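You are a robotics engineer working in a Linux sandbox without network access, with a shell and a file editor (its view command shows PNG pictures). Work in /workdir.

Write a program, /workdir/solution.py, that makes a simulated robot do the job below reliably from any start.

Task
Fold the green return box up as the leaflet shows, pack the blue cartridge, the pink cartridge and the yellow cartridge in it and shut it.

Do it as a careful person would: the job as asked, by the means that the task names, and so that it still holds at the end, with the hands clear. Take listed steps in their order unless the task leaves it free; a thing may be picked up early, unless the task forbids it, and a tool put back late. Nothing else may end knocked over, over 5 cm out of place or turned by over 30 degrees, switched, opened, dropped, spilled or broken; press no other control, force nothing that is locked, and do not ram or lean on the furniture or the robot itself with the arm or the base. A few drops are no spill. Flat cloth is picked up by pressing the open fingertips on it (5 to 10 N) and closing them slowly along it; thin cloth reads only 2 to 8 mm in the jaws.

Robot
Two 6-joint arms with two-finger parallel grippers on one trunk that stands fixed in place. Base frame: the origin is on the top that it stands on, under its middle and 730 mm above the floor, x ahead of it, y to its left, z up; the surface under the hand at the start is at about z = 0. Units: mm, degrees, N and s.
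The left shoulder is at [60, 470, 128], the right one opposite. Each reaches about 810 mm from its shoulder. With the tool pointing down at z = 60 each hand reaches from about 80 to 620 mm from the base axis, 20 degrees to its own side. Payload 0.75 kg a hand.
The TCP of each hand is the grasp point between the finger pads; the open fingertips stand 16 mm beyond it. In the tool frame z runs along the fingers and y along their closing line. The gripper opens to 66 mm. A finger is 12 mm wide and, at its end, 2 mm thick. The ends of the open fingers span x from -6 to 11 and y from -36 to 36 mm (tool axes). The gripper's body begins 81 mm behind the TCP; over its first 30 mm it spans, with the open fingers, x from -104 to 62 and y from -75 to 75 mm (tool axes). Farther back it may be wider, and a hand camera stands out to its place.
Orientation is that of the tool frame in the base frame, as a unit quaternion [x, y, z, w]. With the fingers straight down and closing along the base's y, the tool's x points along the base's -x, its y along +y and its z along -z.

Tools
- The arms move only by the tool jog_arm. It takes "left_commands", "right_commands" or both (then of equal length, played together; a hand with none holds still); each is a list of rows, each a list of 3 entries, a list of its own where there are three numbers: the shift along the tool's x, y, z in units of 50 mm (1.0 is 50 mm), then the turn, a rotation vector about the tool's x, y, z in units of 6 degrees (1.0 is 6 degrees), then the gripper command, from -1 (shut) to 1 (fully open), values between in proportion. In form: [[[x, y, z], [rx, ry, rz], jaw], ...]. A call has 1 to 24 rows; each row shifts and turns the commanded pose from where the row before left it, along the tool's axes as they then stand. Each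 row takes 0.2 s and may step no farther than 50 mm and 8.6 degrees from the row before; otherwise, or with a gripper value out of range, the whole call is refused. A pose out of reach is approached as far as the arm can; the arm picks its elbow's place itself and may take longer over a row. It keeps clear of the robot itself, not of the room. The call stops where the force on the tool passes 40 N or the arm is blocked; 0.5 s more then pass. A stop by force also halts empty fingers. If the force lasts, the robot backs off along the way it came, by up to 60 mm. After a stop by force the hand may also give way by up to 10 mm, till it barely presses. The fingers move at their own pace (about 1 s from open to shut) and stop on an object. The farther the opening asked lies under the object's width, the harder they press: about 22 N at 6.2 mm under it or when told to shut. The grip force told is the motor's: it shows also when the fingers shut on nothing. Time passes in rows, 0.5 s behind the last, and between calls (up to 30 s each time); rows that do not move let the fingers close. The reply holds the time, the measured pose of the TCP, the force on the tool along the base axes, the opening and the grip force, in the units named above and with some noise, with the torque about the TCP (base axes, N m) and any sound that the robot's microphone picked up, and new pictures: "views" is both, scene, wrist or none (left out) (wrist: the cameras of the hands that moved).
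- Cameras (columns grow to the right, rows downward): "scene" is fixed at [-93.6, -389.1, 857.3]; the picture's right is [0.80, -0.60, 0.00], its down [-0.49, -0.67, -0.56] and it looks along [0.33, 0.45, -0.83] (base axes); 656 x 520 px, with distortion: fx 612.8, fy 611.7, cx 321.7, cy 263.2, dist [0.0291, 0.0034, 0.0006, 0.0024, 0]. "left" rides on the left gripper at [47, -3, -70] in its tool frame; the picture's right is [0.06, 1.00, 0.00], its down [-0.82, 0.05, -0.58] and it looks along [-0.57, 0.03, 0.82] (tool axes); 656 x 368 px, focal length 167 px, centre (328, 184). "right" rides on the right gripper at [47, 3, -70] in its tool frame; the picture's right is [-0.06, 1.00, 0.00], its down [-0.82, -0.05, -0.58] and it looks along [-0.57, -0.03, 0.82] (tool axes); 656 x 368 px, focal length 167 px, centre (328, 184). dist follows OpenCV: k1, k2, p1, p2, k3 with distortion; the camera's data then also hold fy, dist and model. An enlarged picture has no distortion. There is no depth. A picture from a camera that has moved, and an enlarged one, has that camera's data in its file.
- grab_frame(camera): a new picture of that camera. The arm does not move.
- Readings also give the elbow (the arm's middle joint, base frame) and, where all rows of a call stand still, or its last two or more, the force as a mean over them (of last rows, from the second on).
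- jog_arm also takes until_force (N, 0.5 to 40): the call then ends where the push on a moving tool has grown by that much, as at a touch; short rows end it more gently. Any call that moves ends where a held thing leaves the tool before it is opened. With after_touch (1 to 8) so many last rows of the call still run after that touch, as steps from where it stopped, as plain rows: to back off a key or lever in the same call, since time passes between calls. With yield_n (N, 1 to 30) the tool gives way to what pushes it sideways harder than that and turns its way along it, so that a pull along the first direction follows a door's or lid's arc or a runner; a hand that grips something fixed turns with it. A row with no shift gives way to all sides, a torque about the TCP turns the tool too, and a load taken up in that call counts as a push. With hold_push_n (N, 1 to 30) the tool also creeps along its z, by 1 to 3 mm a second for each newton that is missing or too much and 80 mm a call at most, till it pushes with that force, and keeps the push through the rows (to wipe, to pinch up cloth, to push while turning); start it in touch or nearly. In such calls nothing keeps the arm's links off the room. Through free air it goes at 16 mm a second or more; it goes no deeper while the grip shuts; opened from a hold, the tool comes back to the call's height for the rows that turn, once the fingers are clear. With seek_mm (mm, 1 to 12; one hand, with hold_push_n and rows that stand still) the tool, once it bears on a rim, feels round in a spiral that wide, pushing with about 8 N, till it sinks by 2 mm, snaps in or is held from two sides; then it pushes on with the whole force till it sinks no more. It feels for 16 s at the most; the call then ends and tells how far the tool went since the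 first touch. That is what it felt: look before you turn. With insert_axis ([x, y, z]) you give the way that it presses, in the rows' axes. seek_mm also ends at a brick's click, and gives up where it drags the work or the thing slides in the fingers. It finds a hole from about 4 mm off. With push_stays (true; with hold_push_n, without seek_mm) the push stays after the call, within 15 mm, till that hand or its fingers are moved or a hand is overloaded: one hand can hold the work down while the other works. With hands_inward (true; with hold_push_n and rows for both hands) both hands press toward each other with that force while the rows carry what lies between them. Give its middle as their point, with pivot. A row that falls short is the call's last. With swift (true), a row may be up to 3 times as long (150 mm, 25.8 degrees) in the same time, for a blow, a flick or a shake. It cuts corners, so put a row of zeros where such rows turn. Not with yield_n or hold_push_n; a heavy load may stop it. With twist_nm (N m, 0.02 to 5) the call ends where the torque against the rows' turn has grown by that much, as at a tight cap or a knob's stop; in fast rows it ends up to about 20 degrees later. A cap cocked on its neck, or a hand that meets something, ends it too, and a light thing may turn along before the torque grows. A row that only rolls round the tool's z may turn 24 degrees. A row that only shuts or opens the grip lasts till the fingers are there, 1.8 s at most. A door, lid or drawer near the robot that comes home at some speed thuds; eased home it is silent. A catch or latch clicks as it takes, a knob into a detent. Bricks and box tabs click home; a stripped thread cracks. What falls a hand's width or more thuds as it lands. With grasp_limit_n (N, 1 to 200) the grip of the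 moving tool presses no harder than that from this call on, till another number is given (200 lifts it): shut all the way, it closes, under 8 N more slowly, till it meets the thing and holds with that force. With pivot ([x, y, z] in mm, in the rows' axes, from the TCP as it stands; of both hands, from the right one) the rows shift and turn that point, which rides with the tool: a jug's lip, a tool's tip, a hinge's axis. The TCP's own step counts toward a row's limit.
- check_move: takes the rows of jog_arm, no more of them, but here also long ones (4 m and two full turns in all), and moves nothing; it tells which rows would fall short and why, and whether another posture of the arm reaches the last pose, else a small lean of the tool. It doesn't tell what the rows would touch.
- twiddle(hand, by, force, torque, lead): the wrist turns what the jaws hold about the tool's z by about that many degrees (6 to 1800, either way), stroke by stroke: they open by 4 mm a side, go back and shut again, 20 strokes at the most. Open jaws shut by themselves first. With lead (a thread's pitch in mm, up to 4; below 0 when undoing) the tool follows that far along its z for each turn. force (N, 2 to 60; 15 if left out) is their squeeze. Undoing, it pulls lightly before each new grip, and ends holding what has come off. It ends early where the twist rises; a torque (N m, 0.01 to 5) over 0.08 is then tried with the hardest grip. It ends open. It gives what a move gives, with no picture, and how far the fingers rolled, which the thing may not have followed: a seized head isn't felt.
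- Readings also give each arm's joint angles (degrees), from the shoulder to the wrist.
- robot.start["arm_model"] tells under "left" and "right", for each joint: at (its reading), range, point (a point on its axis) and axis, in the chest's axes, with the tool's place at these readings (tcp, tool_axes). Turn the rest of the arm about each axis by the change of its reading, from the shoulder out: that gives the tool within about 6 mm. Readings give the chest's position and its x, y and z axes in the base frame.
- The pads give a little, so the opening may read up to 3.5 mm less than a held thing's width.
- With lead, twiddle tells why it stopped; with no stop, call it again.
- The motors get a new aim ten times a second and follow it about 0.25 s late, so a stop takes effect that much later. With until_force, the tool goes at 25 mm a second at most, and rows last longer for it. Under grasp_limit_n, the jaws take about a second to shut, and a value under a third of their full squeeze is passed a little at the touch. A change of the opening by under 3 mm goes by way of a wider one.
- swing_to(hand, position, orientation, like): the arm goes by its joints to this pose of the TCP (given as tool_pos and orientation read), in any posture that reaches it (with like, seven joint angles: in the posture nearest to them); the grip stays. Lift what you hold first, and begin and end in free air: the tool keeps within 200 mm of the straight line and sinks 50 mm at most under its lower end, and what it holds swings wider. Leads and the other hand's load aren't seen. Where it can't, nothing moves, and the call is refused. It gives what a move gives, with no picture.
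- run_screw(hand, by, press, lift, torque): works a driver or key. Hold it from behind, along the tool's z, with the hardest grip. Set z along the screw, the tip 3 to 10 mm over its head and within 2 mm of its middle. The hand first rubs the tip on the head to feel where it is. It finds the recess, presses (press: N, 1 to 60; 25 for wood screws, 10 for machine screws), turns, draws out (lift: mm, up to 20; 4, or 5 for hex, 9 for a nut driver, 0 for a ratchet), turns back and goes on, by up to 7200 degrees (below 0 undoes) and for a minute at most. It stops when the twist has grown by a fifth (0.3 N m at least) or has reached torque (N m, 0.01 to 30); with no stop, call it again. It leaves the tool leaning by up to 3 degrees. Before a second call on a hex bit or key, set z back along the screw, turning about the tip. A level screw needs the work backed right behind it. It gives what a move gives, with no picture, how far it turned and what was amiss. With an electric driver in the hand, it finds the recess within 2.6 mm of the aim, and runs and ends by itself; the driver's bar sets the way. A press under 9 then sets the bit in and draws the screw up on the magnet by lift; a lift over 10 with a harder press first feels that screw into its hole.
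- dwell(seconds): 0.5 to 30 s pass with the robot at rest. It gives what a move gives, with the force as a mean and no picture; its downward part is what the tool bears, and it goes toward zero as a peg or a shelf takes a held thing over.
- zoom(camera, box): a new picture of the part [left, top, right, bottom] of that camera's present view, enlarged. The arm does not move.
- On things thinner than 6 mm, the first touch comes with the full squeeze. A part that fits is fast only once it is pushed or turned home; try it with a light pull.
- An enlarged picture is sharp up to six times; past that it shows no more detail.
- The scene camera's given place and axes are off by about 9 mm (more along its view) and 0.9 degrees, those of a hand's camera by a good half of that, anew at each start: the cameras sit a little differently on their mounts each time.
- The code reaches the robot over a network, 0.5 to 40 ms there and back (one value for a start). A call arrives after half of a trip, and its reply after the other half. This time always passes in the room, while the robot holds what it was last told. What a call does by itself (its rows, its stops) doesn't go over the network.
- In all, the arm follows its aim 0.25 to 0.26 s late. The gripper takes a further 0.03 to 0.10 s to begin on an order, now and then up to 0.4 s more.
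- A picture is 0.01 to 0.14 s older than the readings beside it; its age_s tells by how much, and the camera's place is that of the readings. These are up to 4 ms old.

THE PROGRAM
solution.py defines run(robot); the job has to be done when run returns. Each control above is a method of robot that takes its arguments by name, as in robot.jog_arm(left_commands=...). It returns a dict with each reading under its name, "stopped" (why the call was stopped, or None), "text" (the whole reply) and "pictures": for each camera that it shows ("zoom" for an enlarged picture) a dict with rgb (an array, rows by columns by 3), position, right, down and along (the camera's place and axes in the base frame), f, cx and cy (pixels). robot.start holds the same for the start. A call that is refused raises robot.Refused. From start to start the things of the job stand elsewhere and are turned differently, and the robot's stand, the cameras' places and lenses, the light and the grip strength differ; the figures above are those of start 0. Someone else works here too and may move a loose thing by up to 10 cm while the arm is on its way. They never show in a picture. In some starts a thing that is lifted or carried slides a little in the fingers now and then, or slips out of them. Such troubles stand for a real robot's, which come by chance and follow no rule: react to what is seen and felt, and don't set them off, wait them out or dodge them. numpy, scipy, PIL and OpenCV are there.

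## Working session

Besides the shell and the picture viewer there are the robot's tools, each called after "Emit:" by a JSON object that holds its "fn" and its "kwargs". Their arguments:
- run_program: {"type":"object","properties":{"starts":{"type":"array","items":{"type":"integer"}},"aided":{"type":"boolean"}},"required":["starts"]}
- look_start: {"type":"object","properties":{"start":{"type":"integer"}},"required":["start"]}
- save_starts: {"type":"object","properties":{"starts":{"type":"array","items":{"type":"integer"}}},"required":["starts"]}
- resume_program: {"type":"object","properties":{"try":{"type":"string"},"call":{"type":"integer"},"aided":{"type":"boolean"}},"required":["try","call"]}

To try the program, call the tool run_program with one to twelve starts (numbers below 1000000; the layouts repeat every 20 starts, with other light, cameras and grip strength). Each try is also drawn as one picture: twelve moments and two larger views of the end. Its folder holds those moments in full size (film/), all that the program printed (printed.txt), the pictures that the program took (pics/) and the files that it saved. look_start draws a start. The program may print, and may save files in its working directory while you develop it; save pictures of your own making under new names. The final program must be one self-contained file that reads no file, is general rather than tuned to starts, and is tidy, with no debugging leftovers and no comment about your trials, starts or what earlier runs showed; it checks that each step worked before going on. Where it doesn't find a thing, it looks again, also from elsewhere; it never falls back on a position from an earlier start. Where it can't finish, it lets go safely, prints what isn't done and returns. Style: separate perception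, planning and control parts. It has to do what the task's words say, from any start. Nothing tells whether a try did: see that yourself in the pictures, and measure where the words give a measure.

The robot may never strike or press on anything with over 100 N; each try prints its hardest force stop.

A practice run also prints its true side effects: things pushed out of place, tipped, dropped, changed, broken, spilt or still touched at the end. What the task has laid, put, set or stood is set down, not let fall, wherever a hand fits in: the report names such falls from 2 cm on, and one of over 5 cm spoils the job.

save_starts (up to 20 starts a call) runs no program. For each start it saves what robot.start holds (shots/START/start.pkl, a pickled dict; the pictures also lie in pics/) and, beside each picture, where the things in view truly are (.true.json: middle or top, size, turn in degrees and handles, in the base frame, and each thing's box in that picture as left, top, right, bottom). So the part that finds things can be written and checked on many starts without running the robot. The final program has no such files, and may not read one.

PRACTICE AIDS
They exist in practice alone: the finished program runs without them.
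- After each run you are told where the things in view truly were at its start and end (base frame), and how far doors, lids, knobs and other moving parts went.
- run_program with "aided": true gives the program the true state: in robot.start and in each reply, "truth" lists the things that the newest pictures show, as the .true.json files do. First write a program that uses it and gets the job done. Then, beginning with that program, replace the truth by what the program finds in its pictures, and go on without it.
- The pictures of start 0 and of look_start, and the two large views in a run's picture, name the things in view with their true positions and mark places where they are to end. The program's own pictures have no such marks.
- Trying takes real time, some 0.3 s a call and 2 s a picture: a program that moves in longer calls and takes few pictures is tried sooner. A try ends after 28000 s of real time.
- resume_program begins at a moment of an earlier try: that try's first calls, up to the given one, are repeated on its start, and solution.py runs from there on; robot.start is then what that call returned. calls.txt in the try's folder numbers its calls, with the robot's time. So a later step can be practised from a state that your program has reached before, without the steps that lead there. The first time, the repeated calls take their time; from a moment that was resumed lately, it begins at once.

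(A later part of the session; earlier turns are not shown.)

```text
start 70: the program ran to its end; ended at 1663 s after 1096 calls; force stops 1, the hardest at 40 N; side effects: none; picture: runs/079_start70/film.png
truly, at the start (base frame, mm): green return box middle [146.0, 195.0, 2.0], turned 22.0 degrees; blue cartridge middle [137.0, -206.0, 8.0], turned 113.0 degrees; green return box inside top [145.0, 196.0, 3.0], turned 22.0 degrees; pink cartridge middle [268.0, -20.0, 8.0], turned 158.0 degrees; yellow cartridge middle [174.0, -74.0, 8.0], turned 20.0 degrees; leaflet middle [448.0, 250.0, 133.0], turned -92.0 degrees; green return box inner wall middle [205.0, 51.0, 2.0], turned to -0.0 degrees (shut 90.0, open 0.0); green return box wall top middle [192.0, 81.0, 2.0], turned to -0.0 degrees (shut 90.0, open 0.0); green return box front wall middle [180.0, 111.0, 2.0], turned to -0.0 degrees (shut 90.0, open 0.0); green return box right front ear middle [281.0, 155.0, 2.0], turned to -0.0 degrees (shut 90.0, open 0.0); green return box right back ear middle [215.0, 317.0, 2.0], turned to 0.0 degrees (shut 90.0, open 0.0); green return box left front ear middle [77.0, 72.0, 2.0], turned to -0.0 degrees (shut 90.0, open 0.0); green return box right side middle [249.0, 236.0, 2.0], turned to -0.0 degrees (shut 90.0, open 0.0); green return box right lid wing middle [169.0, 397.0, 2.0], turned to 0.0 degrees (shut 90.0, open 0.0); green return box left side middle [44.0, 153.0, 2.0], turned to -0.0 degrees (shut 90.0, open 0.0); green return box back wall middle [112.0, 279.0, 2.0], turned to -0.0 degrees (shut 90.0, open 0.0)
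truly, at the end (base frame, mm): green return box middle [216.0, -57.0, 2.0], turned 0.0 degrees; blue cartridge middle [168.0, -50.0, 11.0], turned 89.0 degrees; green return box inside top [216.0, -56.0, 3.0], turned 0.0 degrees; leaflet middle [448.0, 250.0, 133.0], turned -92.0 degrees; wing nut middle [240.0, 665.0, 12.0], turned -90.0 degrees; bale marker middle [300.0, 665.0, 9.0], turned -90.0 degrees; green return box wall top middle [216.0, -116.0, 59.0], turned to 91.6 degrees (shut 90.0, open 0.0); guide post middle [71.0, 641.0, 43.0], turned 90.0 degrees; green return box front wall middle [216.0, -119.0, 31.0], turned to 89.5 degrees (shut 90.0, open 0.0); green return box inner wall middle [216.0, -112.0, 31.0], turned to 87.7 degrees (shut 90.0, open 0.0); green return box lid flap middle [216.0, -108.0, 34.0], turned to 87.1 degrees (shut 90.0, open 0.0); green return box left front ear middle [163.0, -116.0, 31.0], turned to 89.6 degrees (shut 90.0, open 0.0); guide post middle [71.0, 689.0, 43.0], turned 90.0 degrees; green return box lid middle [216.0, -50.0, 59.0], turned to 92.8 degrees (shut 90.0, open 0.0); green return box right lid wing middle [292.0, -53.0, 38.0], turned to 92.3 degrees (shut 90.0, open 0.0); green return box right side middle [297.0, -58.0, 31.0], turned to 90.0 degrees (shut 90.0, open 0.0)
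truly, parts that move: green return box inner wall turns from 90 (shut) to 0 (open) degrees: -0 at the start, -0 to 109.5 on the way, 87.7 at the end; green return box wall top turns from 90 (shut) to 0 (open) degrees: -0 at the start, -0.4 to 97 on the way, 91.6 at the end; green return box front wall turns from 90 (shut) to 0 (open) degrees: -0 at the start, -0.2 to 90.5 on the way, 89.5 at the end; green return box right front ear turns from 90 (shut) to 0 (open) degrees: -0 at the start, -60.7 to 144.8 on the way, 89.6 at the end; green return box right back ear turns from 90 (shut) to 0 (open) degrees: 0 at the start, -60.6 to 160 on the way, 90.8 at the end; green return box left front ear turns from 90 (shut) to 0 (open) degrees: -0 at the start, -45.7 to 145.8 on the way, 89.6 at the end; green return box right side turns from 90 (shut) to 0 (open) degrees: -0 at the start, -0 to 155.6 on the way, 90 at the end; green return box right lid wing turns from 90 (shut) to 0 (open) degrees: 0 at the start, 0 to 162.7 on the way, 92.3 at the end
done

start 71: the program ran to its end; ended at 1488 s after 919 calls; force stops 0; side effects: none; picture: runs/079_start71/film.png
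truly, at the start (base frame, mm): green return box middle [260.0, 186.0, 2.0], turned 4.0 degrees; blue cartridge middle [184.0, -15.0, 8.0], turned 140.0 degrees; green return box inside top [260.0, 188.0, 3.0], turned 4.0 degrees; pink cartridge middle [377.0, -102.0, 8.0], turned 21.0 degrees; yellow cartridge middle [377.0, -188.0, 8.0], turned -173.0 degrees; green return box right side middle [371.0, 194.0, 2.0], turned to -0.0 degrees (shut 90.0, open 0.0); green return box back wall middle [254.0, 277.0, 2.0], turned to -0.0 degrees (shut 90.0, open 0.0); green return box right back ear middle [364.0, 281.0, 2.0], turned to 0.0 degrees (shut 90.0, open 0.0); green return box front wall middle [267.0, 95.0, 2.0], turned to -0.0 degrees (shut 90.0, open 0.0); green return box right front ear middle [377.0, 107.0, 2.0], turned to -0.0 degrees (shut 90.0, open 0.0); green return box wall top middle [269.0, 63.0, 2.0], turned to -0.0 degrees (shut 90.0, open 0.0); green return box left side middle [150.0, 178.0, 2.0], turned to -0.0 degrees (shut 90.0, open 0.0); green return box inner wall middle [272.0, 31.0, 2.0], turned to -0.0 degrees (shut 90.0, open 0.0); green return box left back ear middle [144.0, 265.0, 2.0], turned to 0.0 degrees (shut 90.0, open 0.0); green return box lid middle [247.0, 362.0, 2.0], turned to -0.0 degrees (shut 90.0, open 0.0); green return box left front ear middle [156.0, 91.0, 2.0], turned to -0.0 degrees (shut 90.0, open 0.0)
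truly, at the end (base frame, mm): green return box middle [227.0, -66.0, 2.0], turned 0.0 degrees; green return box inside top [227.0, -64.0, 3.0], turned 0.0 degrees; green return box wall top middle [226.0, -124.0, 59.0], turned to 91.4 degrees (shut 90.0, open 0.0); guide post middle [269.0, 691.0, 43.0], turned 90.0 degrees; guide post middle [221.0, 691.0, 43.0], turned 90.0 degrees; green return box front wall middle [226.0, -128.0, 31.0], turned to 89.5 degrees (shut 90.0, open 0.0); green return box inner wall middle [226.0, -120.0, 31.0], turned to 87.9 degrees (shut 90.0, open 0.0); green return box lid flap middle [226.0, -116.0, 30.0], turned to 85.3 degrees (shut 90.0, open 0.0); leaflet middle [582.0, 293.0, 133.0], turned -96.0 degrees; green return box left front ear middle [174.0, -124.0, 31.0], turned to 89.6 degrees (shut 90.0, open 0.0); guide post middle [269.0, 739.0, 43.0], turned 90.0 degrees; guide post middle [221.0, 739.0, 43.0], turned 90.0 degrees; wing nut middle [335.0, 715.0, 12.0], turned -90.0 degrees; green return box lid middle [227.0, -59.0, 57.0], turned to 94.5 degrees (shut 90.0, open 0.0); wing nut middle [390.0, 715.0, 12.0], turned -90.0 degrees; green return box right side middle [308.0, -66.0, 31.0], turned to 89.8 degrees (shut 90.0, open 0.0)
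truly, parts that move: green return box right side turns from 90 (shut) to 0 (open) degrees: -0 at the start, -0 to 148.3 on the way, 89.8 at the end; green return box back wall turns from 90 (shut) to 0 (open) degrees: -0 at the start, -0.6 to 90.5 on the way, 88 at the end; green return box right back ear turns from 90 (shut) to 0 (open) degrees: 0 at the start, -33.4 to 159.4 on the way, 90.3 at the end; green return box front wall turns from 90 (shut) to 0 (open) degrees: -0 at the start, -0.1 to 90.6 on the way, 89.5 at the end; green return box right front ear turns from 90 (shut) to 0 (open) degrees: -0 at the start, -33.5 to 147.2 on the way, 89.6 at the end; green return box wall top turns from 90 (shut) to 0 (open) degrees: -0 at the start, -0.6 to 97.1 on the way, 91.4 at the end; green return box left side turns from 90 (shut) to 0 (open) degrees: -0 at the start, -0 to 147.2 on the way, 89.8 at the end; green return box inner wall turns from 90 (shut) to 0 (open) degrees: -0 at the start, -0.1 to 108.4 on the way, 87.9 at the end
Stopped shut the lid the lid has not stayed shut

start 73: the program ran to its end; ended at 1333 s after 866 calls; force stops 0; side effects: none; picture: runs/079_start73/film.png
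truly, at the start (base frame, mm): green return box middle [295.0, 174.0, 2.0], turned -7.0 degrees; blue cartridge middle [189.0, -112.0, 8.0], turned 153.0 degrees; green return box inside top [295.0, 175.0, 3.0], turned -7.0 degrees; pink cartridge middle [448.0, -63.0, 8.0], turned 85.0 degrees; yellow cartridge middle [424.0, -152.0, 8.0], turned 16.0 degrees; green return box inner wall middle [275.0, 20.0, 2.0], turned to -0.0 degrees (shut 90.0, open 0.0); green return box front wall middle [283.0, 84.0, 2.0], turned to -0.0 degrees (shut 90.0, open 0.0); green return box right side middle [404.0, 160.0, 2.0], turned to -0.0 degrees (shut 90.0, open 0.0); green return box back wall middle [306.0, 264.0, 2.0], turned to -0.0 degrees (shut 90.0, open 0.0); green return box wall top middle [279.0, 52.0, 2.0], turned to -0.0 degrees (shut 90.0, open 0.0); green return box right front ear middle [393.0, 73.0, 2.0], turned to -0.0 degrees (shut 90.0, open 0.0); green return box right back ear middle [415.0, 247.0, 2.0], turned to 0.0 degrees (shut 90.0, open 0.0); green return box left side middle [185.0, 187.0, 2.0], turned to -0.0 degrees (shut 90.0, open 0.0); green return box left front ear middle [174.0, 100.0, 2.0], turned to -0.0 degrees (shut 90.0, open 0.0); green return box left back ear middle [196.0, 274.0, 2.0], turned to 0.0 degrees (shut 90.0, open 0.0); green return box lid middle [316.0, 349.0, 2.0], turned to -0.0 degrees (shut 90.0, open 0.0)
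truly, at the end (base frame, mm): green return box middle [223.0, -71.0, 2.0], turned 0.0 degrees; green return box inside top [223.0, -69.0, 3.0], turned 0.0 degrees; green return box wall top middle [222.0, -130.0, 59.0], turned to 93.3 degrees (shut 90.0, open 0.0); guide post middle [269.0, 691.0, 43.0], turned 90.0 degrees; guide post middle [221.0, 691.0, 43.0], turned 90.0 degrees; green return box front wall middle [222.0, -133.0, 31.0], turned to 89.5 degrees (shut 90.0, open 0.0); green return box inner wall middle [222.0, -126.0, 31.0], turned to 86.0 degrees (shut 90.0, open 0.0); green return box lid flap middle [222.0, -121.0, 30.0], turned to 85.3 degrees (shut 90.0, open 0.0); leaflet middle [598.0, 319.0, 133.0], turned -88.0 degrees; guide post middle [269.0, 739.0, 43.0], turned 90.0 degrees; guide post middle [221.0, 739.0, 43.0], turned 90.0 degrees; wing nut middle [335.0, 715.0, 12.0], turned -90.0 degrees; green return box lid middle [223.0, -64.0, 57.0], turned to 94.5 degrees (shut 90.0, open 0.0); green return box right side middle [304.0, -72.0, 31.0], turned to 89.8 degrees (shut 90.0, open 0.0); green return box right lid wing middle [299.0, -67.0, 36.0], turned to 93.1 degrees (shut 90.0, open 0.0); wing nut middle [390.0, 715.0, 12.0], turned -90.0 degrees
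truly, parts that move: green return box inner wall turns from 90 (shut) to 0 (open) degrees: -0 at the start, -0 to 109.5 on the way, 86 at the end; green return box front wall turns from 90 (shut) to 0 (open) degrees: -0 at the start, -1.7 to 90.5 on the way, 89.5 at the end; green return box right side turns from 90 (shut) to 0 (open) degrees: -0 at the start, -0 to 155.8 on the way, 89.8 at the end; green return box back wall turns from 90 (shut) to 0 (open) degrees: -0 at the start, -1.3 to 90.5 on the way, 88 at the end; green return box wall top turns from 90 (shut) to 0 (open) degrees: -0 at the start, -0.4 to 97.1 on the way, 93.3 at the end; green return box right front ear turns from 90 (shut) to 0 (open) degrees: -0 at the start, -61 to 145 on the way, 89.6 at the end; green return box right back ear turns from 90 (shut) to 0 (open) degrees: 0 at the start, -61 to 160.4 on the way, 89.6 at the end; green return box left side turns from 90 (shut) to 0 (open) degrees: -0 at the start, -0 to 147.9 on the way, 89.8 at the end
done

start 75: the program ran to its end; ended at 1695 s after 1110 calls; force stops 0; side effects: none; picture: runs/079_start75/film.png
truly, at the start (base frame, mm): green return box middle [88.0, 271.0, 2.0], turned 0.0 degrees; blue cartridge middle [124.0, -195.0, 8.0], turned -71.0 degrees; pink cartridge middle [228.0, -220.0, 8.0], turned -2.0 degrees; yellow cartridge middle [152.0, -39.0, 8.0], turned 16.0 degrees; leaflet middle [423.0, 99.0, 133.0], turned -98.0 degrees; green return box right front ear middle [198.0, 183.0, 2.0], turned to -0.0 degrees (shut 90.0, open 0.0); green return box right side middle [199.0, 270.0, 2.0], turned to -0.0 degrees (shut 90.0, open 0.0); green return box right back ear middle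 [199.0, 358.0, 2.0], turned to 0.0 degrees (shut 90.0, open 0.0); green return box front wall middle [88.0, 180.0, 2.0], turned to -0.0 degrees (shut 90.0, open 0.0); green return box wall top middle [88.0, 147.0, 2.0], turned to -0.0 degrees (shut 90.0, open 0.0); green return box inner wall middle [87.0, 115.0, 2.0], turned to -0.0 degrees (shut 90.0, open 0.0); green return box back wall middle [88.0, 361.0, 2.0], turned to -0.0 degrees (shut 90.0, open 0.0); green return box right lid wing middle [186.0, 449.0, 2.0], turned to 0.0 degrees (shut 90.0, open 0.0); green return box left front ear middle [-23.0, 183.0, 2.0], turned to -0.0 degrees (shut 90.0, open 0.0); green return box left side middle [-23.0, 271.0, 2.0], turned to -0.0 degrees (shut 90.0, open 0.0); green return box lid middle [89.0, 447.0, 2.0], turned to -0.0 degrees (shut 90.0, open 0.0)
truly, at the end (base frame, mm): green return box middle [209.0, -59.0, 2.0], turned 0.0 degrees; green return box inside top [209.0, -57.0, 3.0], turned 0.0 degrees; bale marker middle [300.0, 665.0, 9.0], turned -90.0 degrees; wing nut middle [240.0, 665.0, 12.0], turned -90.0 degrees; green return box wall top middle [209.0, -117.0, 60.0], turned to 85.0 degrees (shut 90.0, open 0.0); guide post middle [71.0, 641.0, 43.0], turned 90.0 degrees; green return box front wall middle [209.0, -120.0, 31.0], turned to 89.5 degrees (shut 90.0, open 0.0); green return box inner wall middle [209.0, -113.0, 31.0], turned to 94.2 degrees (shut 90.0, open 0.0); green return box lid flap middle [209.0, -109.0, 36.0], turned to 88.0 degrees (shut 90.0, open 0.0); leaflet middle [424.0, 99.0, 133.0], turned -97.0 degrees; green return box left front ear middle [158.0, -117.0, 30.0], turned to 89.6 degrees (shut 90.0, open 0.0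); guide post middle [71.0, 689.0, 43.0], turned 90.0 degrees; green return box lid middle [209.0, -52.0, 60.0], turned to 91.8 degrees (shut 90.0, open 0.0); green return box right lid wing middle [285.0, -55.0, 39.0], turned to 93.7 degrees (shut 90.0, open 0.0); green return box right side middle [291.0, -59.0, 31.0], turned to 89.9 degrees (shut 90.0, open 0.0); green return box left lid wing middle [133.0, -54.0, 39.0], turned to 92.0 degrees (shut 90.0, open 0.0)
truly, parts that move: green return box right front ear turns from 90 (shut) to 0 (open) degrees: -0 at the start, -43.1 to 148.1 on the way, 89.6 at the end; green return box right side turns from 90 (shut) to 0 (open) degrees: -0 at the start, -0 to 150.7 on the way, 89.9 at the end; green return box right back ear turns from 90 (shut) to 0 (open) degrees: 0 at the start, -43 to 162.1 on the way, 91.8 at the end; green return box front wall turns from 90 (shut) to 0 (open) degrees: -0 at the start, -0.2 to 90.5 on the way, 89.5 at the end; green return box wall top turns from 90 (shut) to 0 (open) degrees: -0 at the start, -0.8 to 96.9 on the way, 85 at the end; green return box inner wall turns from 90 (shut) to 0 (open) degrees: -0 at the start, -0 to 109.4 on the way, 94.2 at the end; green return box back wall turns from 90 (shut) to 0 (open) degrees: -0 at the start, -0.7 to 90.5 on the way, 88 at the end; green return box right lid wing turns from 90 (shut) to 0 (open) degrees: 0 at the start, 0 to 162.2 on the way, 93.7 at the end
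done

start 76: the program ran to its end; ended at 1496 s after 961 calls; force stops 0; side effects: none; picture: runs/079_start76/film.png
truly, at the start (base frame, mm): green return box middle [142.0, 131.0, 2.0], turned -10.0 degrees; blue cartridge middle [61.0, -136.0, 8.0], turned -29.0 degrees; green return box inside top [142.0, 133.0, 3.0], turned -10.0 degrees; pink cartridge middle [370.0, 148.0, 8.0], turned 23.0 degrees; yellow cartridge middle [383.0, -41.0, 8.0], turned 111.0 degrees; green return box right front ear middle [236.0, 26.0, 2.0], turned to -0.0 degrees (shut 90.0, open 0.0); green return box right lid wing middle [270.0, 291.0, 2.0], turned to 0.0 degrees (shut 90.0, open 0.0); green return box right side middle [251.0, 112.0, 2.0], turned to -0.0 degrees (shut 90.0, open 0.0); green return box right back ear middle [266.0, 198.0, 2.0], turned to 0.0 degrees (shut 90.0, open 0.0); leaflet middle [555.0, 201.0, 133.0], turned -91.0 degrees; green return box lid flap middle [187.0, 384.0, 2.0], turned to -0.0 degrees (shut 90.0, open 0.0); green return box lid middle [173.0, 305.0, 2.0], turned to -0.0 degrees (shut 90.0, open 0.0); green return box wall top middle [121.0, 10.0, 2.0], turned to -0.0 degrees (shut 90.0, open 0.0); green return box inner wall middle [115.0, -21.0, 2.0], turned to -0.0 degrees (shut 90.0, open 0.0); green return box front wall middle [126.0, 42.0, 2.0], turned to -0.0 degrees (shut 90.0, open 0.0); green return box back wall middle [158.0, 221.0, 2.0], turned to -0.0 degrees (shut 90.0, open 0.0)
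truly, at the end (base frame, mm): green return box middle [222.0, -77.0, 2.0], turned -1.0 degrees; blue cartridge middle [172.0, -75.0, 11.0], turned -91.0 degrees; green return box inside top [222.0, -76.0, 3.0], turned -1.0 degrees; guide post middle [219.0, 641.0, 43.0], turned 90.0 degrees; guide post middle [171.0, 641.0, 43.0], turned 90.0 degrees; green return box wall top middle [221.0, -136.0, 60.0], turned to 89.0 degrees (shut 90.0, open 0.0); wing nut middle [285.0, 665.0, 12.0], turned -90.0 degrees; guide post middle [219.0, 689.0, 43.0], turned 90.0 degrees; wing nut middle [340.0, 665.0, 12.0], turned -90.0 degrees; green return box front wall middle [221.0, -139.0, 31.0], turned to 89.5 degrees (shut 90.0, open 0.0); guide post middle [171.0, 689.0, 43.0], turned 90.0 degrees; green return box lid flap middle [221.0, -128.0, 33.0], turned to 87.0 degrees (shut 90.0, open 0.0); green return box left front ear middle [169.0, -135.0, 31.0], turned to 89.6 degrees (shut 90.0, open 0.0); leaflet middle [555.0, 201.0, 133.0], turned -91.0 degrees; green return box lid middle [222.0, -70.0, 59.0], turned to 92.9 degrees (shut 90.0, open 0.0); green return box right lid wing middle [297.0, -74.0, 38.0], turned to 96.0 degrees (shut 90.0, open 0.0)
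truly, parts that move: green return box right front ear turns from 90 (shut) to 0 (open) degrees: -0 at the start, -47.6 to 145.6 on the way, 89.6 at the end; green return box right lid wing turns from 90 (shut) to 0 (open) degrees: 0 at the start, 0 to 160.8 on the way, 96 at the end; green return box right side turns from 90 (shut) to 0 (open) degrees: -0 at the start, -0 to 152 on the way, 89.8 at the end; green return box right back ear turns from 90 (shut) to 0 (open) degrees: 0 at the start, -47.5 to 159.5 on the way, 91.2 at the end; green return box lid flap turns from 90 (shut) to 0 (open) degrees: -0 at the start, -0 to 136.3 on the way, 87 at the end; green return box lid turns from 90 (shut) to 0 (open) degrees: -0 at the start, -0.3 to 93.9 on the way, 92.9 at the end; green return box wall top turns from 90 (shut) to 0 (open) degrees: -0 at the start, -1 to 97.1 on the way, 89 at the end; green return box inner wall turns from 90 (shut) to 0 (open) degrees: -0 at the start, -0 to 110 on the way, 90.3 at the end
done

start 77: the program ran to its end; ended at 1329 s after 846 calls; force stops 0; side effects: none; picture: runs/079_start77/film.png
truly, at the start (base frame, mm): green return box middle [210.0, 177.0, 2.0], turned -2.0 degrees; blue cartridge middle [233.0, -133.0, 8.0], turned -77.0 degrees; green return box inside top [210.0, 178.0, 3.0], turned -2.0 degrees; pink cartridge middle [146.0, -84.0, 8.0], turned 35.0 degrees; yellow cartridge middle [438.0, -67.0, 8.0], turned -160.0 degrees; green return box right side middle [320.0, 172.0, 2.0], turned to -0.0 degrees (shut 90.0, open 0.0); green return box right front ear middle [317.0, 85.0, 2.0], turned to -0.0 degrees (shut 90.0, open 0.0); green return box right back ear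 middle [323.0, 260.0, 2.0], turned to 0.0 degrees (shut 90.0, open 0.0); green return box front wall middle [206.0, 86.0, 2.0], turned to -0.0 degrees (shut 90.0, open 0.0); green return box wall top middle [205.0, 53.0, 2.0], turned to -0.0 degrees (shut 90.0, open 0.0); green return box inner wall middle [204.0, 22.0, 2.0], turned to -0.0 degrees (shut 90.0, open 0.0); green return box back wall middle [213.0, 267.0, 2.0], turned to -0.0 degrees (shut 90.0, open 0.0); green return box right lid wing middle [314.0, 352.0, 2.0], turned to 0.0 degrees (shut 90.0, open 0.0); leaflet middle [608.0, 239.0, 133.0], turned -91.0 degrees; green return box left side middle [99.0, 181.0, 2.0], turned to -0.0 degrees (shut 90.0, open 0.0); green return box left front ear middle [96.0, 93.0, 2.0], turned to -0.0 degrees (shut 90.0, open 0.0)
truly, at the end (base frame, mm): green return box middle [204.0, -66.0, 2.0], turned -3.0 degrees; green return box inside top [204.0, -64.0, 3.0], turned -3.0 degrees; green return box wall top middle [200.0, -124.0, 59.0], turned to 91.4 degrees (shut 90.0, open 0.0); green return box front wall middle [200.0, -128.0, 31.0], turned to 89.5 degrees (shut 90.0, open 0.0); green return box inner wall middle [201.0, -121.0, 31.0], turned to 87.9 degrees (shut 90.0, open 0.0); green return box lid flap middle [201.0, -116.0, 32.0], turned to 86.3 degrees (shut 90.0, open 0.0); green return box right side middle [285.0, -70.0, 31.0], turned to 89.9 degrees (shut 90.0, open 0.0); green return box lid middle [204.0, -59.0, 58.0], turned to 93.5 degrees (shut 90.0, open 0.0); green return box right lid wing middle [279.0, -66.0, 37.0], turned to 94.5 degrees (shut 90.0, open 0.0); leaflet middle [608.0, 239.0, 133.0], turned -91.0 degrees; green return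 box left lid wing middle [128.0, -57.0, 37.0], turned to 92.7 degrees (shut 90.0, open 0.0); green return box left side middle [122.0, -62.0, 31.0], turned to 89.9 degrees (shut 90.0, open 0.0)
truly, parts that move: green return box right side turns from 90 (shut) to 0 (open) degrees: -0 at the start, -0 to 155.4 on the way, 89.9 at the end; green return box right front ear turns from 90 (shut) to 0 (open) degrees: -0 at the start, -59.3 to 146.5 on the way, 89.6 at the end; green return box right back ear turns from 90 (shut) to 0 (open) degrees: 0 at the start, -59.3 to 160.4 on the way, 90.9 at the end; green return box front wall turns from 90 (shut) to 0 (open) degrees: -0 at the start, -0.2 to 90.5 on the way, 89.5 at the end; green return box wall top turns from 90 (shut) to 0 (open) degrees: -0 at the start, -0.6 to 97.6 on the way, 91.4 at the end; green return box inner wall turns from 90 (shut) to 0 (open) degrees: -0 at the start, -0 to 108.7 on the way, 87.9 at the end; green return box back wall turns from 90 (shut) to 0 (open) degrees: -0 at the start, -0.7 to 90.5 on the way, 88 at the end; green return box right lid wing turns from 90 (shut) to 0 (open) degrees: 0 at the start, 0 to 158.8 on the way, 94.5 at the end
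done

start 78: the program ran to its end; ended at 1426 s after 940 calls; force stops 0; side effects: none; picture: runs/079_start78/film.png
truly, at the start (base frame, mm): green return box middle [161.0, 222.0, 2.0], turned -8.0 degrees; blue cartridge middle [376.0, -16.0, 8.0], turned 96.0 degrees; green return box inside top [161.0, 224.0, 3.0], turned -8.0 degrees; pink cartridge middle [284.0, -186.0, 8.0], turned 72.0 degrees; yellow cartridge middle [247.0, -68.0, 8.0], turned 158.0 degrees; green return box right side middle [271.0, 207.0, 2.0], turned to -0.0 degrees (shut 90.0, open 0.0); green return box right front ear middle [259.0, 121.0, 2.0], turned to -0.0 degrees (shut 90.0, open 0.0); green return box right back ear middle [283.0, 294.0, 2.0], turned to 0.0 degrees (shut 90.0, open 0.0); leaflet middle [545.0, 180.0, 133.0], turned -88.0 degrees; green return box front wall middle [149.0, 133.0, 2.0], turned to -0.0 degrees (shut 90.0, open 0.0); green return box back wall middle [173.0, 312.0, 2.0], turned to -0.0 degrees (shut 90.0, open 0.0); green return box wall top middle [144.0, 100.0, 2.0], turned to -0.0 degrees (shut 90.0, open 0.0); green return box inner wall middle [140.0, 69.0, 2.0], turned to -0.0 degrees (shut 90.0, open 0.0); green return box right lid wing middle [282.0, 387.0, 2.0], turned to 0.0 degrees (shut 90.0, open 0.0); green return box lid middle [185.0, 397.0, 2.0], turned to -0.0 degrees (shut 90.0, open 0.0); green return box left side middle [51.0, 238.0, 2.0], turned to -0.0 degrees (shut 90.0, open 0.0)
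truly, at the end (base frame, mm): green return box middle [211.0, -64.0, 2.0], turned -5.0 degrees; green return box inside top [212.0, -63.0, 3.0], turned -5.0 degrees; guide post middle [219.0, 641.0, 43.0], turned 90.0 degrees; green return box wall top middle [206.0, -123.0, 60.0], turned to 90.7 degrees (shut 90.0, open 0.0); wing nut middle [285.0, 665.0, 12.0], turned -90.0 degrees; wing nut middle [340.0, 665.0, 12.0], turned -90.0 degrees; green return box front wall middle [206.0, -126.0, 31.0], turned to 89.5 degrees (shut 90.0, open 0.0); green return box inner wall middle [207.0, -119.0, 31.0], turned to 88.6 degrees (shut 90.0, open 0.0); green return box lid flap middle [207.0, -114.0, 34.0], turned to 87.1 degrees (shut 90.0, open 0.0); bale marker middle [400.0, 665.0, 9.0], turned -90.0 degrees; green return box left front ear middle [155.0, -118.0, 31.0], turned to 89.6 degrees (shut 90.0, open 0.0); leaflet middle [545.0, 180.0, 133.0], turned -88.0 degrees; green return box right lid wing middle [287.0, -66.0, 38.0], turned to 93.2 degrees (shut 90.0, open 0.0); green return box lid middle [212.0, -57.0, 59.0], turned to 92.8 degrees (shut 90.0, open 0.0); green return box right side middle [293.0, -71.0, 31.0], turned to 89.9 degrees (shut 90.0, open 0.0); green return box left lid wing middle [136.0, -53.0, 38.0], turned to 92.7 degrees (shut 90.0, open 0.0)
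truly, parts that move: green return box right side turns from 90 (shut) to 0 (open) degrees: -0 at the start, -0 to 147 on the way, 89.9 at the end; green return box right front ear turns from 90 (shut) to 0 (open) degrees: -0 at the start, -27.9 to 148 on the way, 89.6 at the end; green return box right back ear turns from 90 (shut) to 0 (open) degrees: 0 at the start, -27.9 to 159.4 on the way, 90.6 at the end; green return box front wall turns from 90 (shut) to 0 (open) degrees: -0 at the start, -0.3 to 90.7 on the way, 89.5 at the end; green return box back wall turns from 90 (shut) to 0 (open) degrees: -0 at the start, -1.3 to 90.5 on the way, 87.9 at the end; green return box wall top turns from 90 (shut) to 0 (open) degrees: -0 at the start, -0.6 to 100.2 on the way, 90.7 at the end; green return box inner wall turns from 90 (shut) to 0 (open) degrees: -0 at the start, -0 to 109.5 on the way, 88.6 at the end; green return box right lid wing turns from 90 (shut) to 0 (open) degrees: 0 at the start, 0 to 156.9 on the way, 93.2 at the end
done

start 79: the program ran to its end; ended at 1584 s after 1009 calls; force stops 0; side effects: none; picture: runs/079_start79/film.png
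truly, at the start (base frame, mm): green return box middle [270.0, 44.0, 2.0], turned 20.0 degrees; blue cartridge middle [238.0, -247.0, 8.0], turned -177.0 degrees; green return box inside top [270.0, 45.0, 3.0], turned 20.0 degrees; pink cartridge middle [115.0, -129.0, 8.0], turned -128.0 degrees; yellow cartridge middle [443.0, -140.0, 8.0], turned 19.0 degrees; green return box front wall middle [301.0, -42.0, 2.0], turned to -0.0 degrees (shut 90.0, open 0.0); green return box wall top middle [312.0, -72.0, 2.0], turned to -0.0 degrees (shut 90.0, open 0.0); green return box right side middle [375.0, 81.0, 2.0], turned to -0.0 degrees (shut 90.0, open 0.0); green return box right front ear middle [404.0, -1.0, 2.0], turned to -0.0 degrees (shut 90.0, open 0.0); green return box inner wall middle [323.0, -102.0, 2.0], turned to -0.0 degrees (shut 90.0, open 0.0); green return box left side middle [166.0, 6.0, 2.0], turned to -0.0 degrees (shut 90.0, open 0.0); green return box left front ear middle [196.0, -76.0, 2.0], turned to -0.0 degrees (shut 90.0, open 0.0); green return box back wall middle [240.0, 129.0, 2.0], turned to -0.0 degrees (shut 90.0, open 0.0); green return box right back ear middle [345.0, 164.0, 2.0], turned to 0.0 degrees (shut 90.0, open 0.0); green return box left back ear middle [137.0, 89.0, 2.0], turned to 0.0 degrees (shut 90.0, open 0.0); green return box lid middle [211.0, 209.0, 2.0], turned to -0.0 degrees (shut 90.0, open 0.0)
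truly, at the end (base frame, mm): green return box middle [222.0, -64.0, 2.0], turned 2.0 degrees; green return box inside top [222.0, -62.0, 3.0], turned 2.0 degrees; guide post middle [219.0, 591.0, 43.0], turned 90.0 degrees; guide post middle [171.0, 591.0, 43.0], turned 90.0 degrees; guide post middle [219.0, 639.0, 43.0], turned 90.0 degrees; wing nut middle [285.0, 615.0, 12.0], turned -90.0 degrees; guide post middle [171.0, 639.0, 43.0], turned 90.0 degrees; wing nut middle [340.0, 615.0, 12.0], turned -90.0 degrees; bale marker middle [400.0, 615.0, 9.0], turned -90.0 degrees; green return box wall top middle [224.0, -122.0, 60.0], turned to 89.6 degrees (shut 90.0, open 0.0); green return box front wall middle [224.0, -125.0, 31.0], turned to 89.5 degrees (shut 90.0, open 0.0); green return box inner wall middle [224.0, -118.0, 31.0], turned to 89.7 degrees (shut 90.0, open 0.0); green return box lid flap middle [224.0, -114.0, 30.0], turned to 85.2 degrees (shut 90.0, open 0.0); green return box left front ear middle [172.0, -123.0, 31.0], turned to 89.6 degrees (shut 90.0, open 0.0); green return box lid middle [222.0, -57.0, 57.0], turned to 94.7 degrees (shut 90.0, open 0.0); green return box right side middle [304.0, -61.0, 31.0], turned to 89.8 degrees (shut 90.0, open 0.0)
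truly, parts that move: green return box front wall turns from 90 (shut) to 0 (open) degrees: -0 at the start, -0.3 to 90.5 on the way, 89.5 at the end; green return box wall top turns from 90 (shut) to 0 (open) degrees: -0 at the start, -0.9 to 97 on the way, 89.6 at the end; green return box right side turns from 90 (shut) to 0 (open) degrees: -0 at the start, -0 to 154.8 on the way, 89.8 at the end; green return box right front ear turns from 90 (shut) to 0 (open) degrees: -0 at the start, -57.7 to 147.1 on the way, 89.6 at the end; green return box inner wall turns from 90 (shut) to 0 (open) degrees: -0 at the start, -0 to 109 on the way, 89.7 at the end; green return box left side turns from 90 (shut) to 0 (open) degrees: -0 at the start, -0 to 152.9 on the way, 89.8 at the end; green return box left front ear turns from 90 (shut) to 0 (open) degrees: -0 at the start, -51 to 146.1 on the way, 89.6 at the end; green return box back wall turns from 90 (shut) to 0 (open) degrees: -0 at the start, -0.7 to 90.5 on the way, 88 at the end
Stopped shut the lid the lid has not stayed shut

start 64: the program ran to its end; ended at 1430 s after 947 calls; force stops 0; side effects: none; picture: runs/079_start64/film.png
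truly, at the start (base frame, mm): green return box middle [269.0, 260.0, 2.0], turned -24.0 degrees; blue cartridge middle [314.0, -15.0, 8.0], turned 104.0 degrees; green return box inside top [270.0, 261.0, 3.0], turned -24.0 degrees; pink cartridge middle [138.0, 5.0, 8.0], turned -15.0 degrees; yellow cartridge middle [293.0, -169.0, 8.0], turned 165.0 degrees; green return box right front ear middle [333.0, 134.0, 2.0], turned to -0.0 degrees (shut 90.0, open 0.0); green return box inner wall middle [205.0, 119.0, 2.0], turned to -0.0 degrees (shut 90.0, open 0.0); green return box wall top middle [218.0, 148.0, 2.0], turned to -0.0 degrees (shut 90.0, open 0.0); green return box front wall middle [231.0, 177.0, 2.0], turned to -0.0 degrees (shut 90.0, open 0.0); green return box right side middle [370.0, 214.0, 2.0], turned to -0.0 degrees (shut 90.0, open 0.0); green return box back wall middle [307.0, 343.0, 2.0], turned to -0.0 degrees (shut 90.0, open 0.0); green return box left back ear middle [205.0, 385.0, 2.0], turned to 0.0 degrees (shut 90.0, open 0.0); green return box left side middle [168.0, 306.0, 2.0], turned to -0.0 degrees (shut 90.0, open 0.0); green return box lid middle [342.0, 420.0, 2.0], turned to -0.0 degrees (shut 90.0, open 0.0); leaflet middle [588.0, 192.0, 133.0], turned -92.0 degrees; green return box right back ear middle [406.0, 294.0, 2.0], turned to 0.0 degrees (shut 90.0, open 0.0)
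truly, at the end (base frame, mm): green return box middle [202.0, -76.0, 2.0], turned -6.0 degrees; blue cartridge middle [156.0, -66.0, 11.0], turned 83.0 degrees; green return box inside top [202.0, -75.0, 3.0], turned -6.0 degrees; green return box wall top middle [196.0, -134.0, 60.0], turned to 88.8 degrees (shut 90.0, open 0.0); guide post middle [269.0, 691.0, 43.0], turned 90.0 degrees; guide post middle [221.0, 691.0, 43.0], turned 90.0 degrees; green return box front wall middle [195.0, -138.0, 31.0], turned to 89.5 degrees (shut 90.0, open 0.0); green return box inner wall middle [196.0, -131.0, 31.0], turned to 90.4 degrees (shut 90.0, open 0.0); green return box lid flap middle [196.0, -126.0, 29.0], turned to 85.1 degrees (shut 90.0, open 0.0); green return box left front ear middle [144.0, -129.0, 31.0], turned to 89.6 degrees (shut 90.0, open 0.0); guide post middle [269.0, 739.0, 43.0], turned 90.0 degrees; guide post middle [221.0, 739.0, 43.0], turned 90.0 degrees; wing nut middle [335.0, 715.0, 12.0], turned -90.0 degrees; green return box right side middle [283.0, -85.0, 31.0], turned to 89.9 degrees (shut 90.0, open 0.0); green return box right lid wing middle [277.0, -79.0, 36.0], turned to 95.4 degrees (shut 90.0, open 0.0); green return box lid middle [203.0, -69.0, 57.0], turned to 94.7 degrees (shut 90.0, open 0.0)
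truly, parts that move: green return box right front ear turns from 90 (shut) to 0 (open) degrees: -0 at the start, -35.3 to 144.8 on the way, 89.6 at the end; green return box inner wall turns from 90 (shut) to 0 (open) degrees: -0 at the start, -0 to 100.6 on the way, 90.4 at the end; green return box wall top turns from 90 (shut) to 0 (open) degrees: -0 at the start, -0.6 to 97.1 on the way, 88.8 at the end; green return box front wall turns from 90 (shut) to 0 (open) degrees: -0 at the start, -0.1 to 90.4 on the way, 89.5 at the end; green return box right side turns from 90 (shut) to 0 (open) degrees: -0 at the start, -0 to 148.7 on the way, 89.9 at the end; green return box back wall turns from 90 (shut) to 0 (open) degrees: -0 at the start, -0.6 to 90.5 on the way, 88.1 at the end; green return box left back ear turns from 90 (shut) to 0 (open) degrees: 0 at the start, -32.8 to 158.5 on the way, 91 at the end; green return box left side turns from 90 (shut) to 0 (open) degrees: -0 at the start, -0 to 148.4 on the way, 89.9 at the end
done
```

```bash
cd /workdir; ls; wc -l src/*; for r in runs/079*; do echo == $r; grep -a -E "TROUBLE|NOFIT|Stopped" $r/printed.txt | head -20; done
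```

```text
build
calfit.pkl
core.py
dev.py
devhead.py
devtail.py
e1.py
e2.py
e3.py
e4.py
e5.py
e6.py
e7.py
e8.py
e9.py
ed.py
f1.py
f2.py
f3.py
f4.py
f5.py
f6.py
f7.py
geo.py
kin.py
last
lay.py
lg
lib0.py
lib1.py
mk
mock.py
mos.py
pics
runs
shots
sm
sol066.py
solution.py
src
start0
sv.py
t.py
t10.py
t2.py
t3.py
t4.py
t5.py
t6.py
t7.py
t8.py
t9.py
tv1.py
v
   134 src/1geo.py
   271 src/2model.py
   456 src/3vision.py
   430 src/4plan.py
   203 src/5hands.py
   575 src/6skills.py
   167 src/7job.py
    74 src/chain.txt
  2310 total
== runs/079_start61
Stopped lock the front wall the box does not show as expected
== runs/079_start64
== runs/079_start65
== runs/079_start68
== runs/079_start70
== runs/079_start71
Stopped shut the lid the lid has not stayed shut
== runs/079_start73
== runs/079_start75
== runs/079_start76
== runs/079_start77
== runs/079_start78
== runs/079_start79
Stopped shut the lid the lid has not stayed shut
```

```bash
cd /workdir; cat src/7job.py
```

```text
# ---------------------------------------------------------------- the job

class Job(Skills):
    """The leaflet's steps. Each one does only what is still missing, and checks the outcome."""
    # The angle that a crease is bent to, the angle at which it is to come to rest, and the least that will do.
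    BENDS = {**dict.fromkeys(SIDES, (151, 89, 84)), **dict.fromkeys(WINGS, (158, 95, 89)), 'flap': (120, 68, 52),
             **dict.fromkeys(EARS[:2], (166, 94, 82)), **dict.fromkeys(EARS[2:], (145, 84, 68))}
    SLOTS = {'blue': -46, 'pink': 46, 'yellow': 0}

    def steps(self):
        return [('find the things', self.survey), ('lay the blank ready', self.lay_out),
                ('fold the side walls up', self.fold_sides), ('turn the ears in', self.fold_ears),
                ('roll the front wall over the ears', self.roll_front), ('lock the front wall', self.lock_front),
                ("fold the lid's wings and flap in", self.fold_lid_parts), ('raise the back wall', self.raise_back),
                ('pack the cartridges', self.pack), ('shut the lid', self.shut)]

    def attempt(self, step, tries=8):
        for left in reversed(range(tries)):
            try:
                if left < tries - 1 and self.roles:
                    self.inspect('rear', (0, 20, 30))
                return step()
            except (Trouble, self.robot.Refused) as trouble:
                log('TROUBLE', trouble, where())  # DEV
                self.let_go()
                if not left:
                    raise Trouble(trouble) from None

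    def survey(self):
        pictures = self.robot.start['pictures']
        if self.box is None:
            self.eyes.find_all([self.eyes.view_of(pictures['scene'])] +
                               [View(pictures[hand], camera_pose(pictures[hand])) for hand in HANDS])
        for view in self.search():
            self.eyes.find_all([view])
            if self.box and self.room.leaflet is not None and len(self.room.cartridges) == len(COLOURS):
                break
        if self.box is None:
            raise Trouble('the blank is not to be seen')
        self.calibrate(VIEWS[:5], 0)
        self.eyes.find_all([self.eyes.view()])
        left, right = self.hands.arms
        self.roles = {'rear': left, 'front': right} if self.box.pose[1, 1] > 0 else {'rear': right, 'front': left}

    def place(self, ahead, toward_rear):
        """A place for the box with its lid toward the rear hand."""
        side = np.sign(self.roles['rear'].chain.shoulder[1])
        return planar(ahead, toward_rear * side, 90 - 90 * side)

    def lay_out(self):
        self.set_stage(self.place(200, 85), STROKES['sides'] + STROKES['ears'] + STROKES['roll'])
        self.calibrate(VIEWS, 4)

    def bend(self, name, skill):
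        """Bend a crease, each time a little farther, till it stays."""
        aim, wanted, least = self.BENDS[name]
        for _ in range(3):
            if self.box[name] >= least:
                return
            if skill == self.fold:
                self.start_crease(name)
            skill(name, aim)
            if self.box[name] > 45:
                aim = min(176, aim + min(14, (wanted - self.box[name]) / 0.56))
        if self.box[name] < least - 5:
            raise Trouble(f'the {name} does not stay folded')

    def fold_up(self, names):
        for name in names:
            self.start_crease(name)
        for name in names:
            self.bend(name, self.fold)

    def fold_sides(self):
        self.fold_up(SIDES)

    def fold_ears(self):
        for name in EARS:
            self.bend(name, self.turn_ear)

    def roll_front(self):
        if self.box['front'] > 75 and self.box['top'] + self.box['inner'] > 160:
            return
        bent = self.box['top'] + self.box['inner'] > 50
        if not bent:
            self.start_crease('inner')
        stroke = CUP if bent else brake_stroke(self.box['inner'])
        self.make_room(stroke, CUP, FLOOR_PIN)
        arm, flip = self.approach(stroke, FLOOR_PIN)
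        pin = self.hold(FLOOR_PIN)
        if not bent:
            self.brake(arm, flip)
            if self.box['top'] + self.box['inner'] < 50:
                raise Trouble("the front wall's top has not bent")
        self.cup(arm, flip, pin)

    def lock_front(self):
        self.make_room(LOCK, SQUEEZE)
        for x in (0, 45, -45):
            if x and not self.hands.clicks:
                arm, flip = self.approach(SQUEEZE)
                self.go(arm, SQUEEZE.poses(flip)[1], step=10, free=True)
                self.squeeze(arm, flip)
            self.lock(x)
            if self.hands.clicks > 1:
                break
        if not self.hands.clicks:
            raise Trouble('the tabs have not clicked home')
        self.room.box = self.box.folded(dict.fromkeys((*ROLL, *SIDES, *EARS[2:]), 90))

    def fold_lid_parts(self):
        self.set_stage(self.place(205, -55), STROKES['lid'])
        self.fold_up(['flap'])
        self.fold_up(WINGS)

    def raise_back(self):
        if self.box['back'] < 12:
            self.lift_lid()
        if self.box['back'] < 12:
            raise Trouble('the lid has not come up')
        arm, flip, holder = self.push_lid(10)
        self.hands.wait(4)
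        self.go(arm, *(lid_pushing(flip, *stop) for stop in steps([(90, 10), (55, 8)], 6)),
                lid_pushing(flip, 55, 8, 45), lid_pushing(flip, 55, 8, 45, 40), step=8)
        self.look()
        self.hands.rise(holder, 120)
        if self.box['back'] < 32:
            raise Trouble('the back wall has not come up')

    def pack(self):
        for colour, x in self.SLOTS.items():
            for _ in range(3):
                if colour in self.room.cartridges and self.room.packed(colour):
                    break
                self.inspect('front', (0, 0, 30))
                self.carry(colour, [self.box.pose @ shift(x, 5, CARD) @ turn(UP, 90)], -12 * np.sign(x))
        views = self.inspect('front', (0, 0, 10))
        for colour in COLOURS:
            if not (self.eyes.find_cartridge(colour, views[1:], 9) and self.room.packed(colour)):
                self.find(colour)
                raise Trouble(f'the {colour} cartridge is not in the box')

    def is_shut(self):
        return self.box['back'] > 80 and self.box['back'] + self.box['lid'] > 162

    def shut(self):
        if not self.is_shut():
            self.tuck(*self.push_lid(52))
        self.go_home(*self.hands.arms)
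        self.expect_lid(self.box['back'], self.box['lid'], self.box['flap'])
        views = self.inspect('front', (0, -40, 50))
        if not self.is_shut() or self.eyes.shows_contents(views):
            raise Trouble('the lid has not stayed shut')
        self.go_home(*self.hands.arms)


def run(robot):
    job = Job(robot)
    steps_left = job.steps()
    try:
        while steps_left:
            job.attempt(steps_left[0][1])
            steps_left.pop(0)
    except Trouble as trouble:
        print(f'Stopped: {trouble}. Not done: {", ".join(name for name, _ in steps_left)}.')
    else:
        print('The box is folded, packed and shut.')
```

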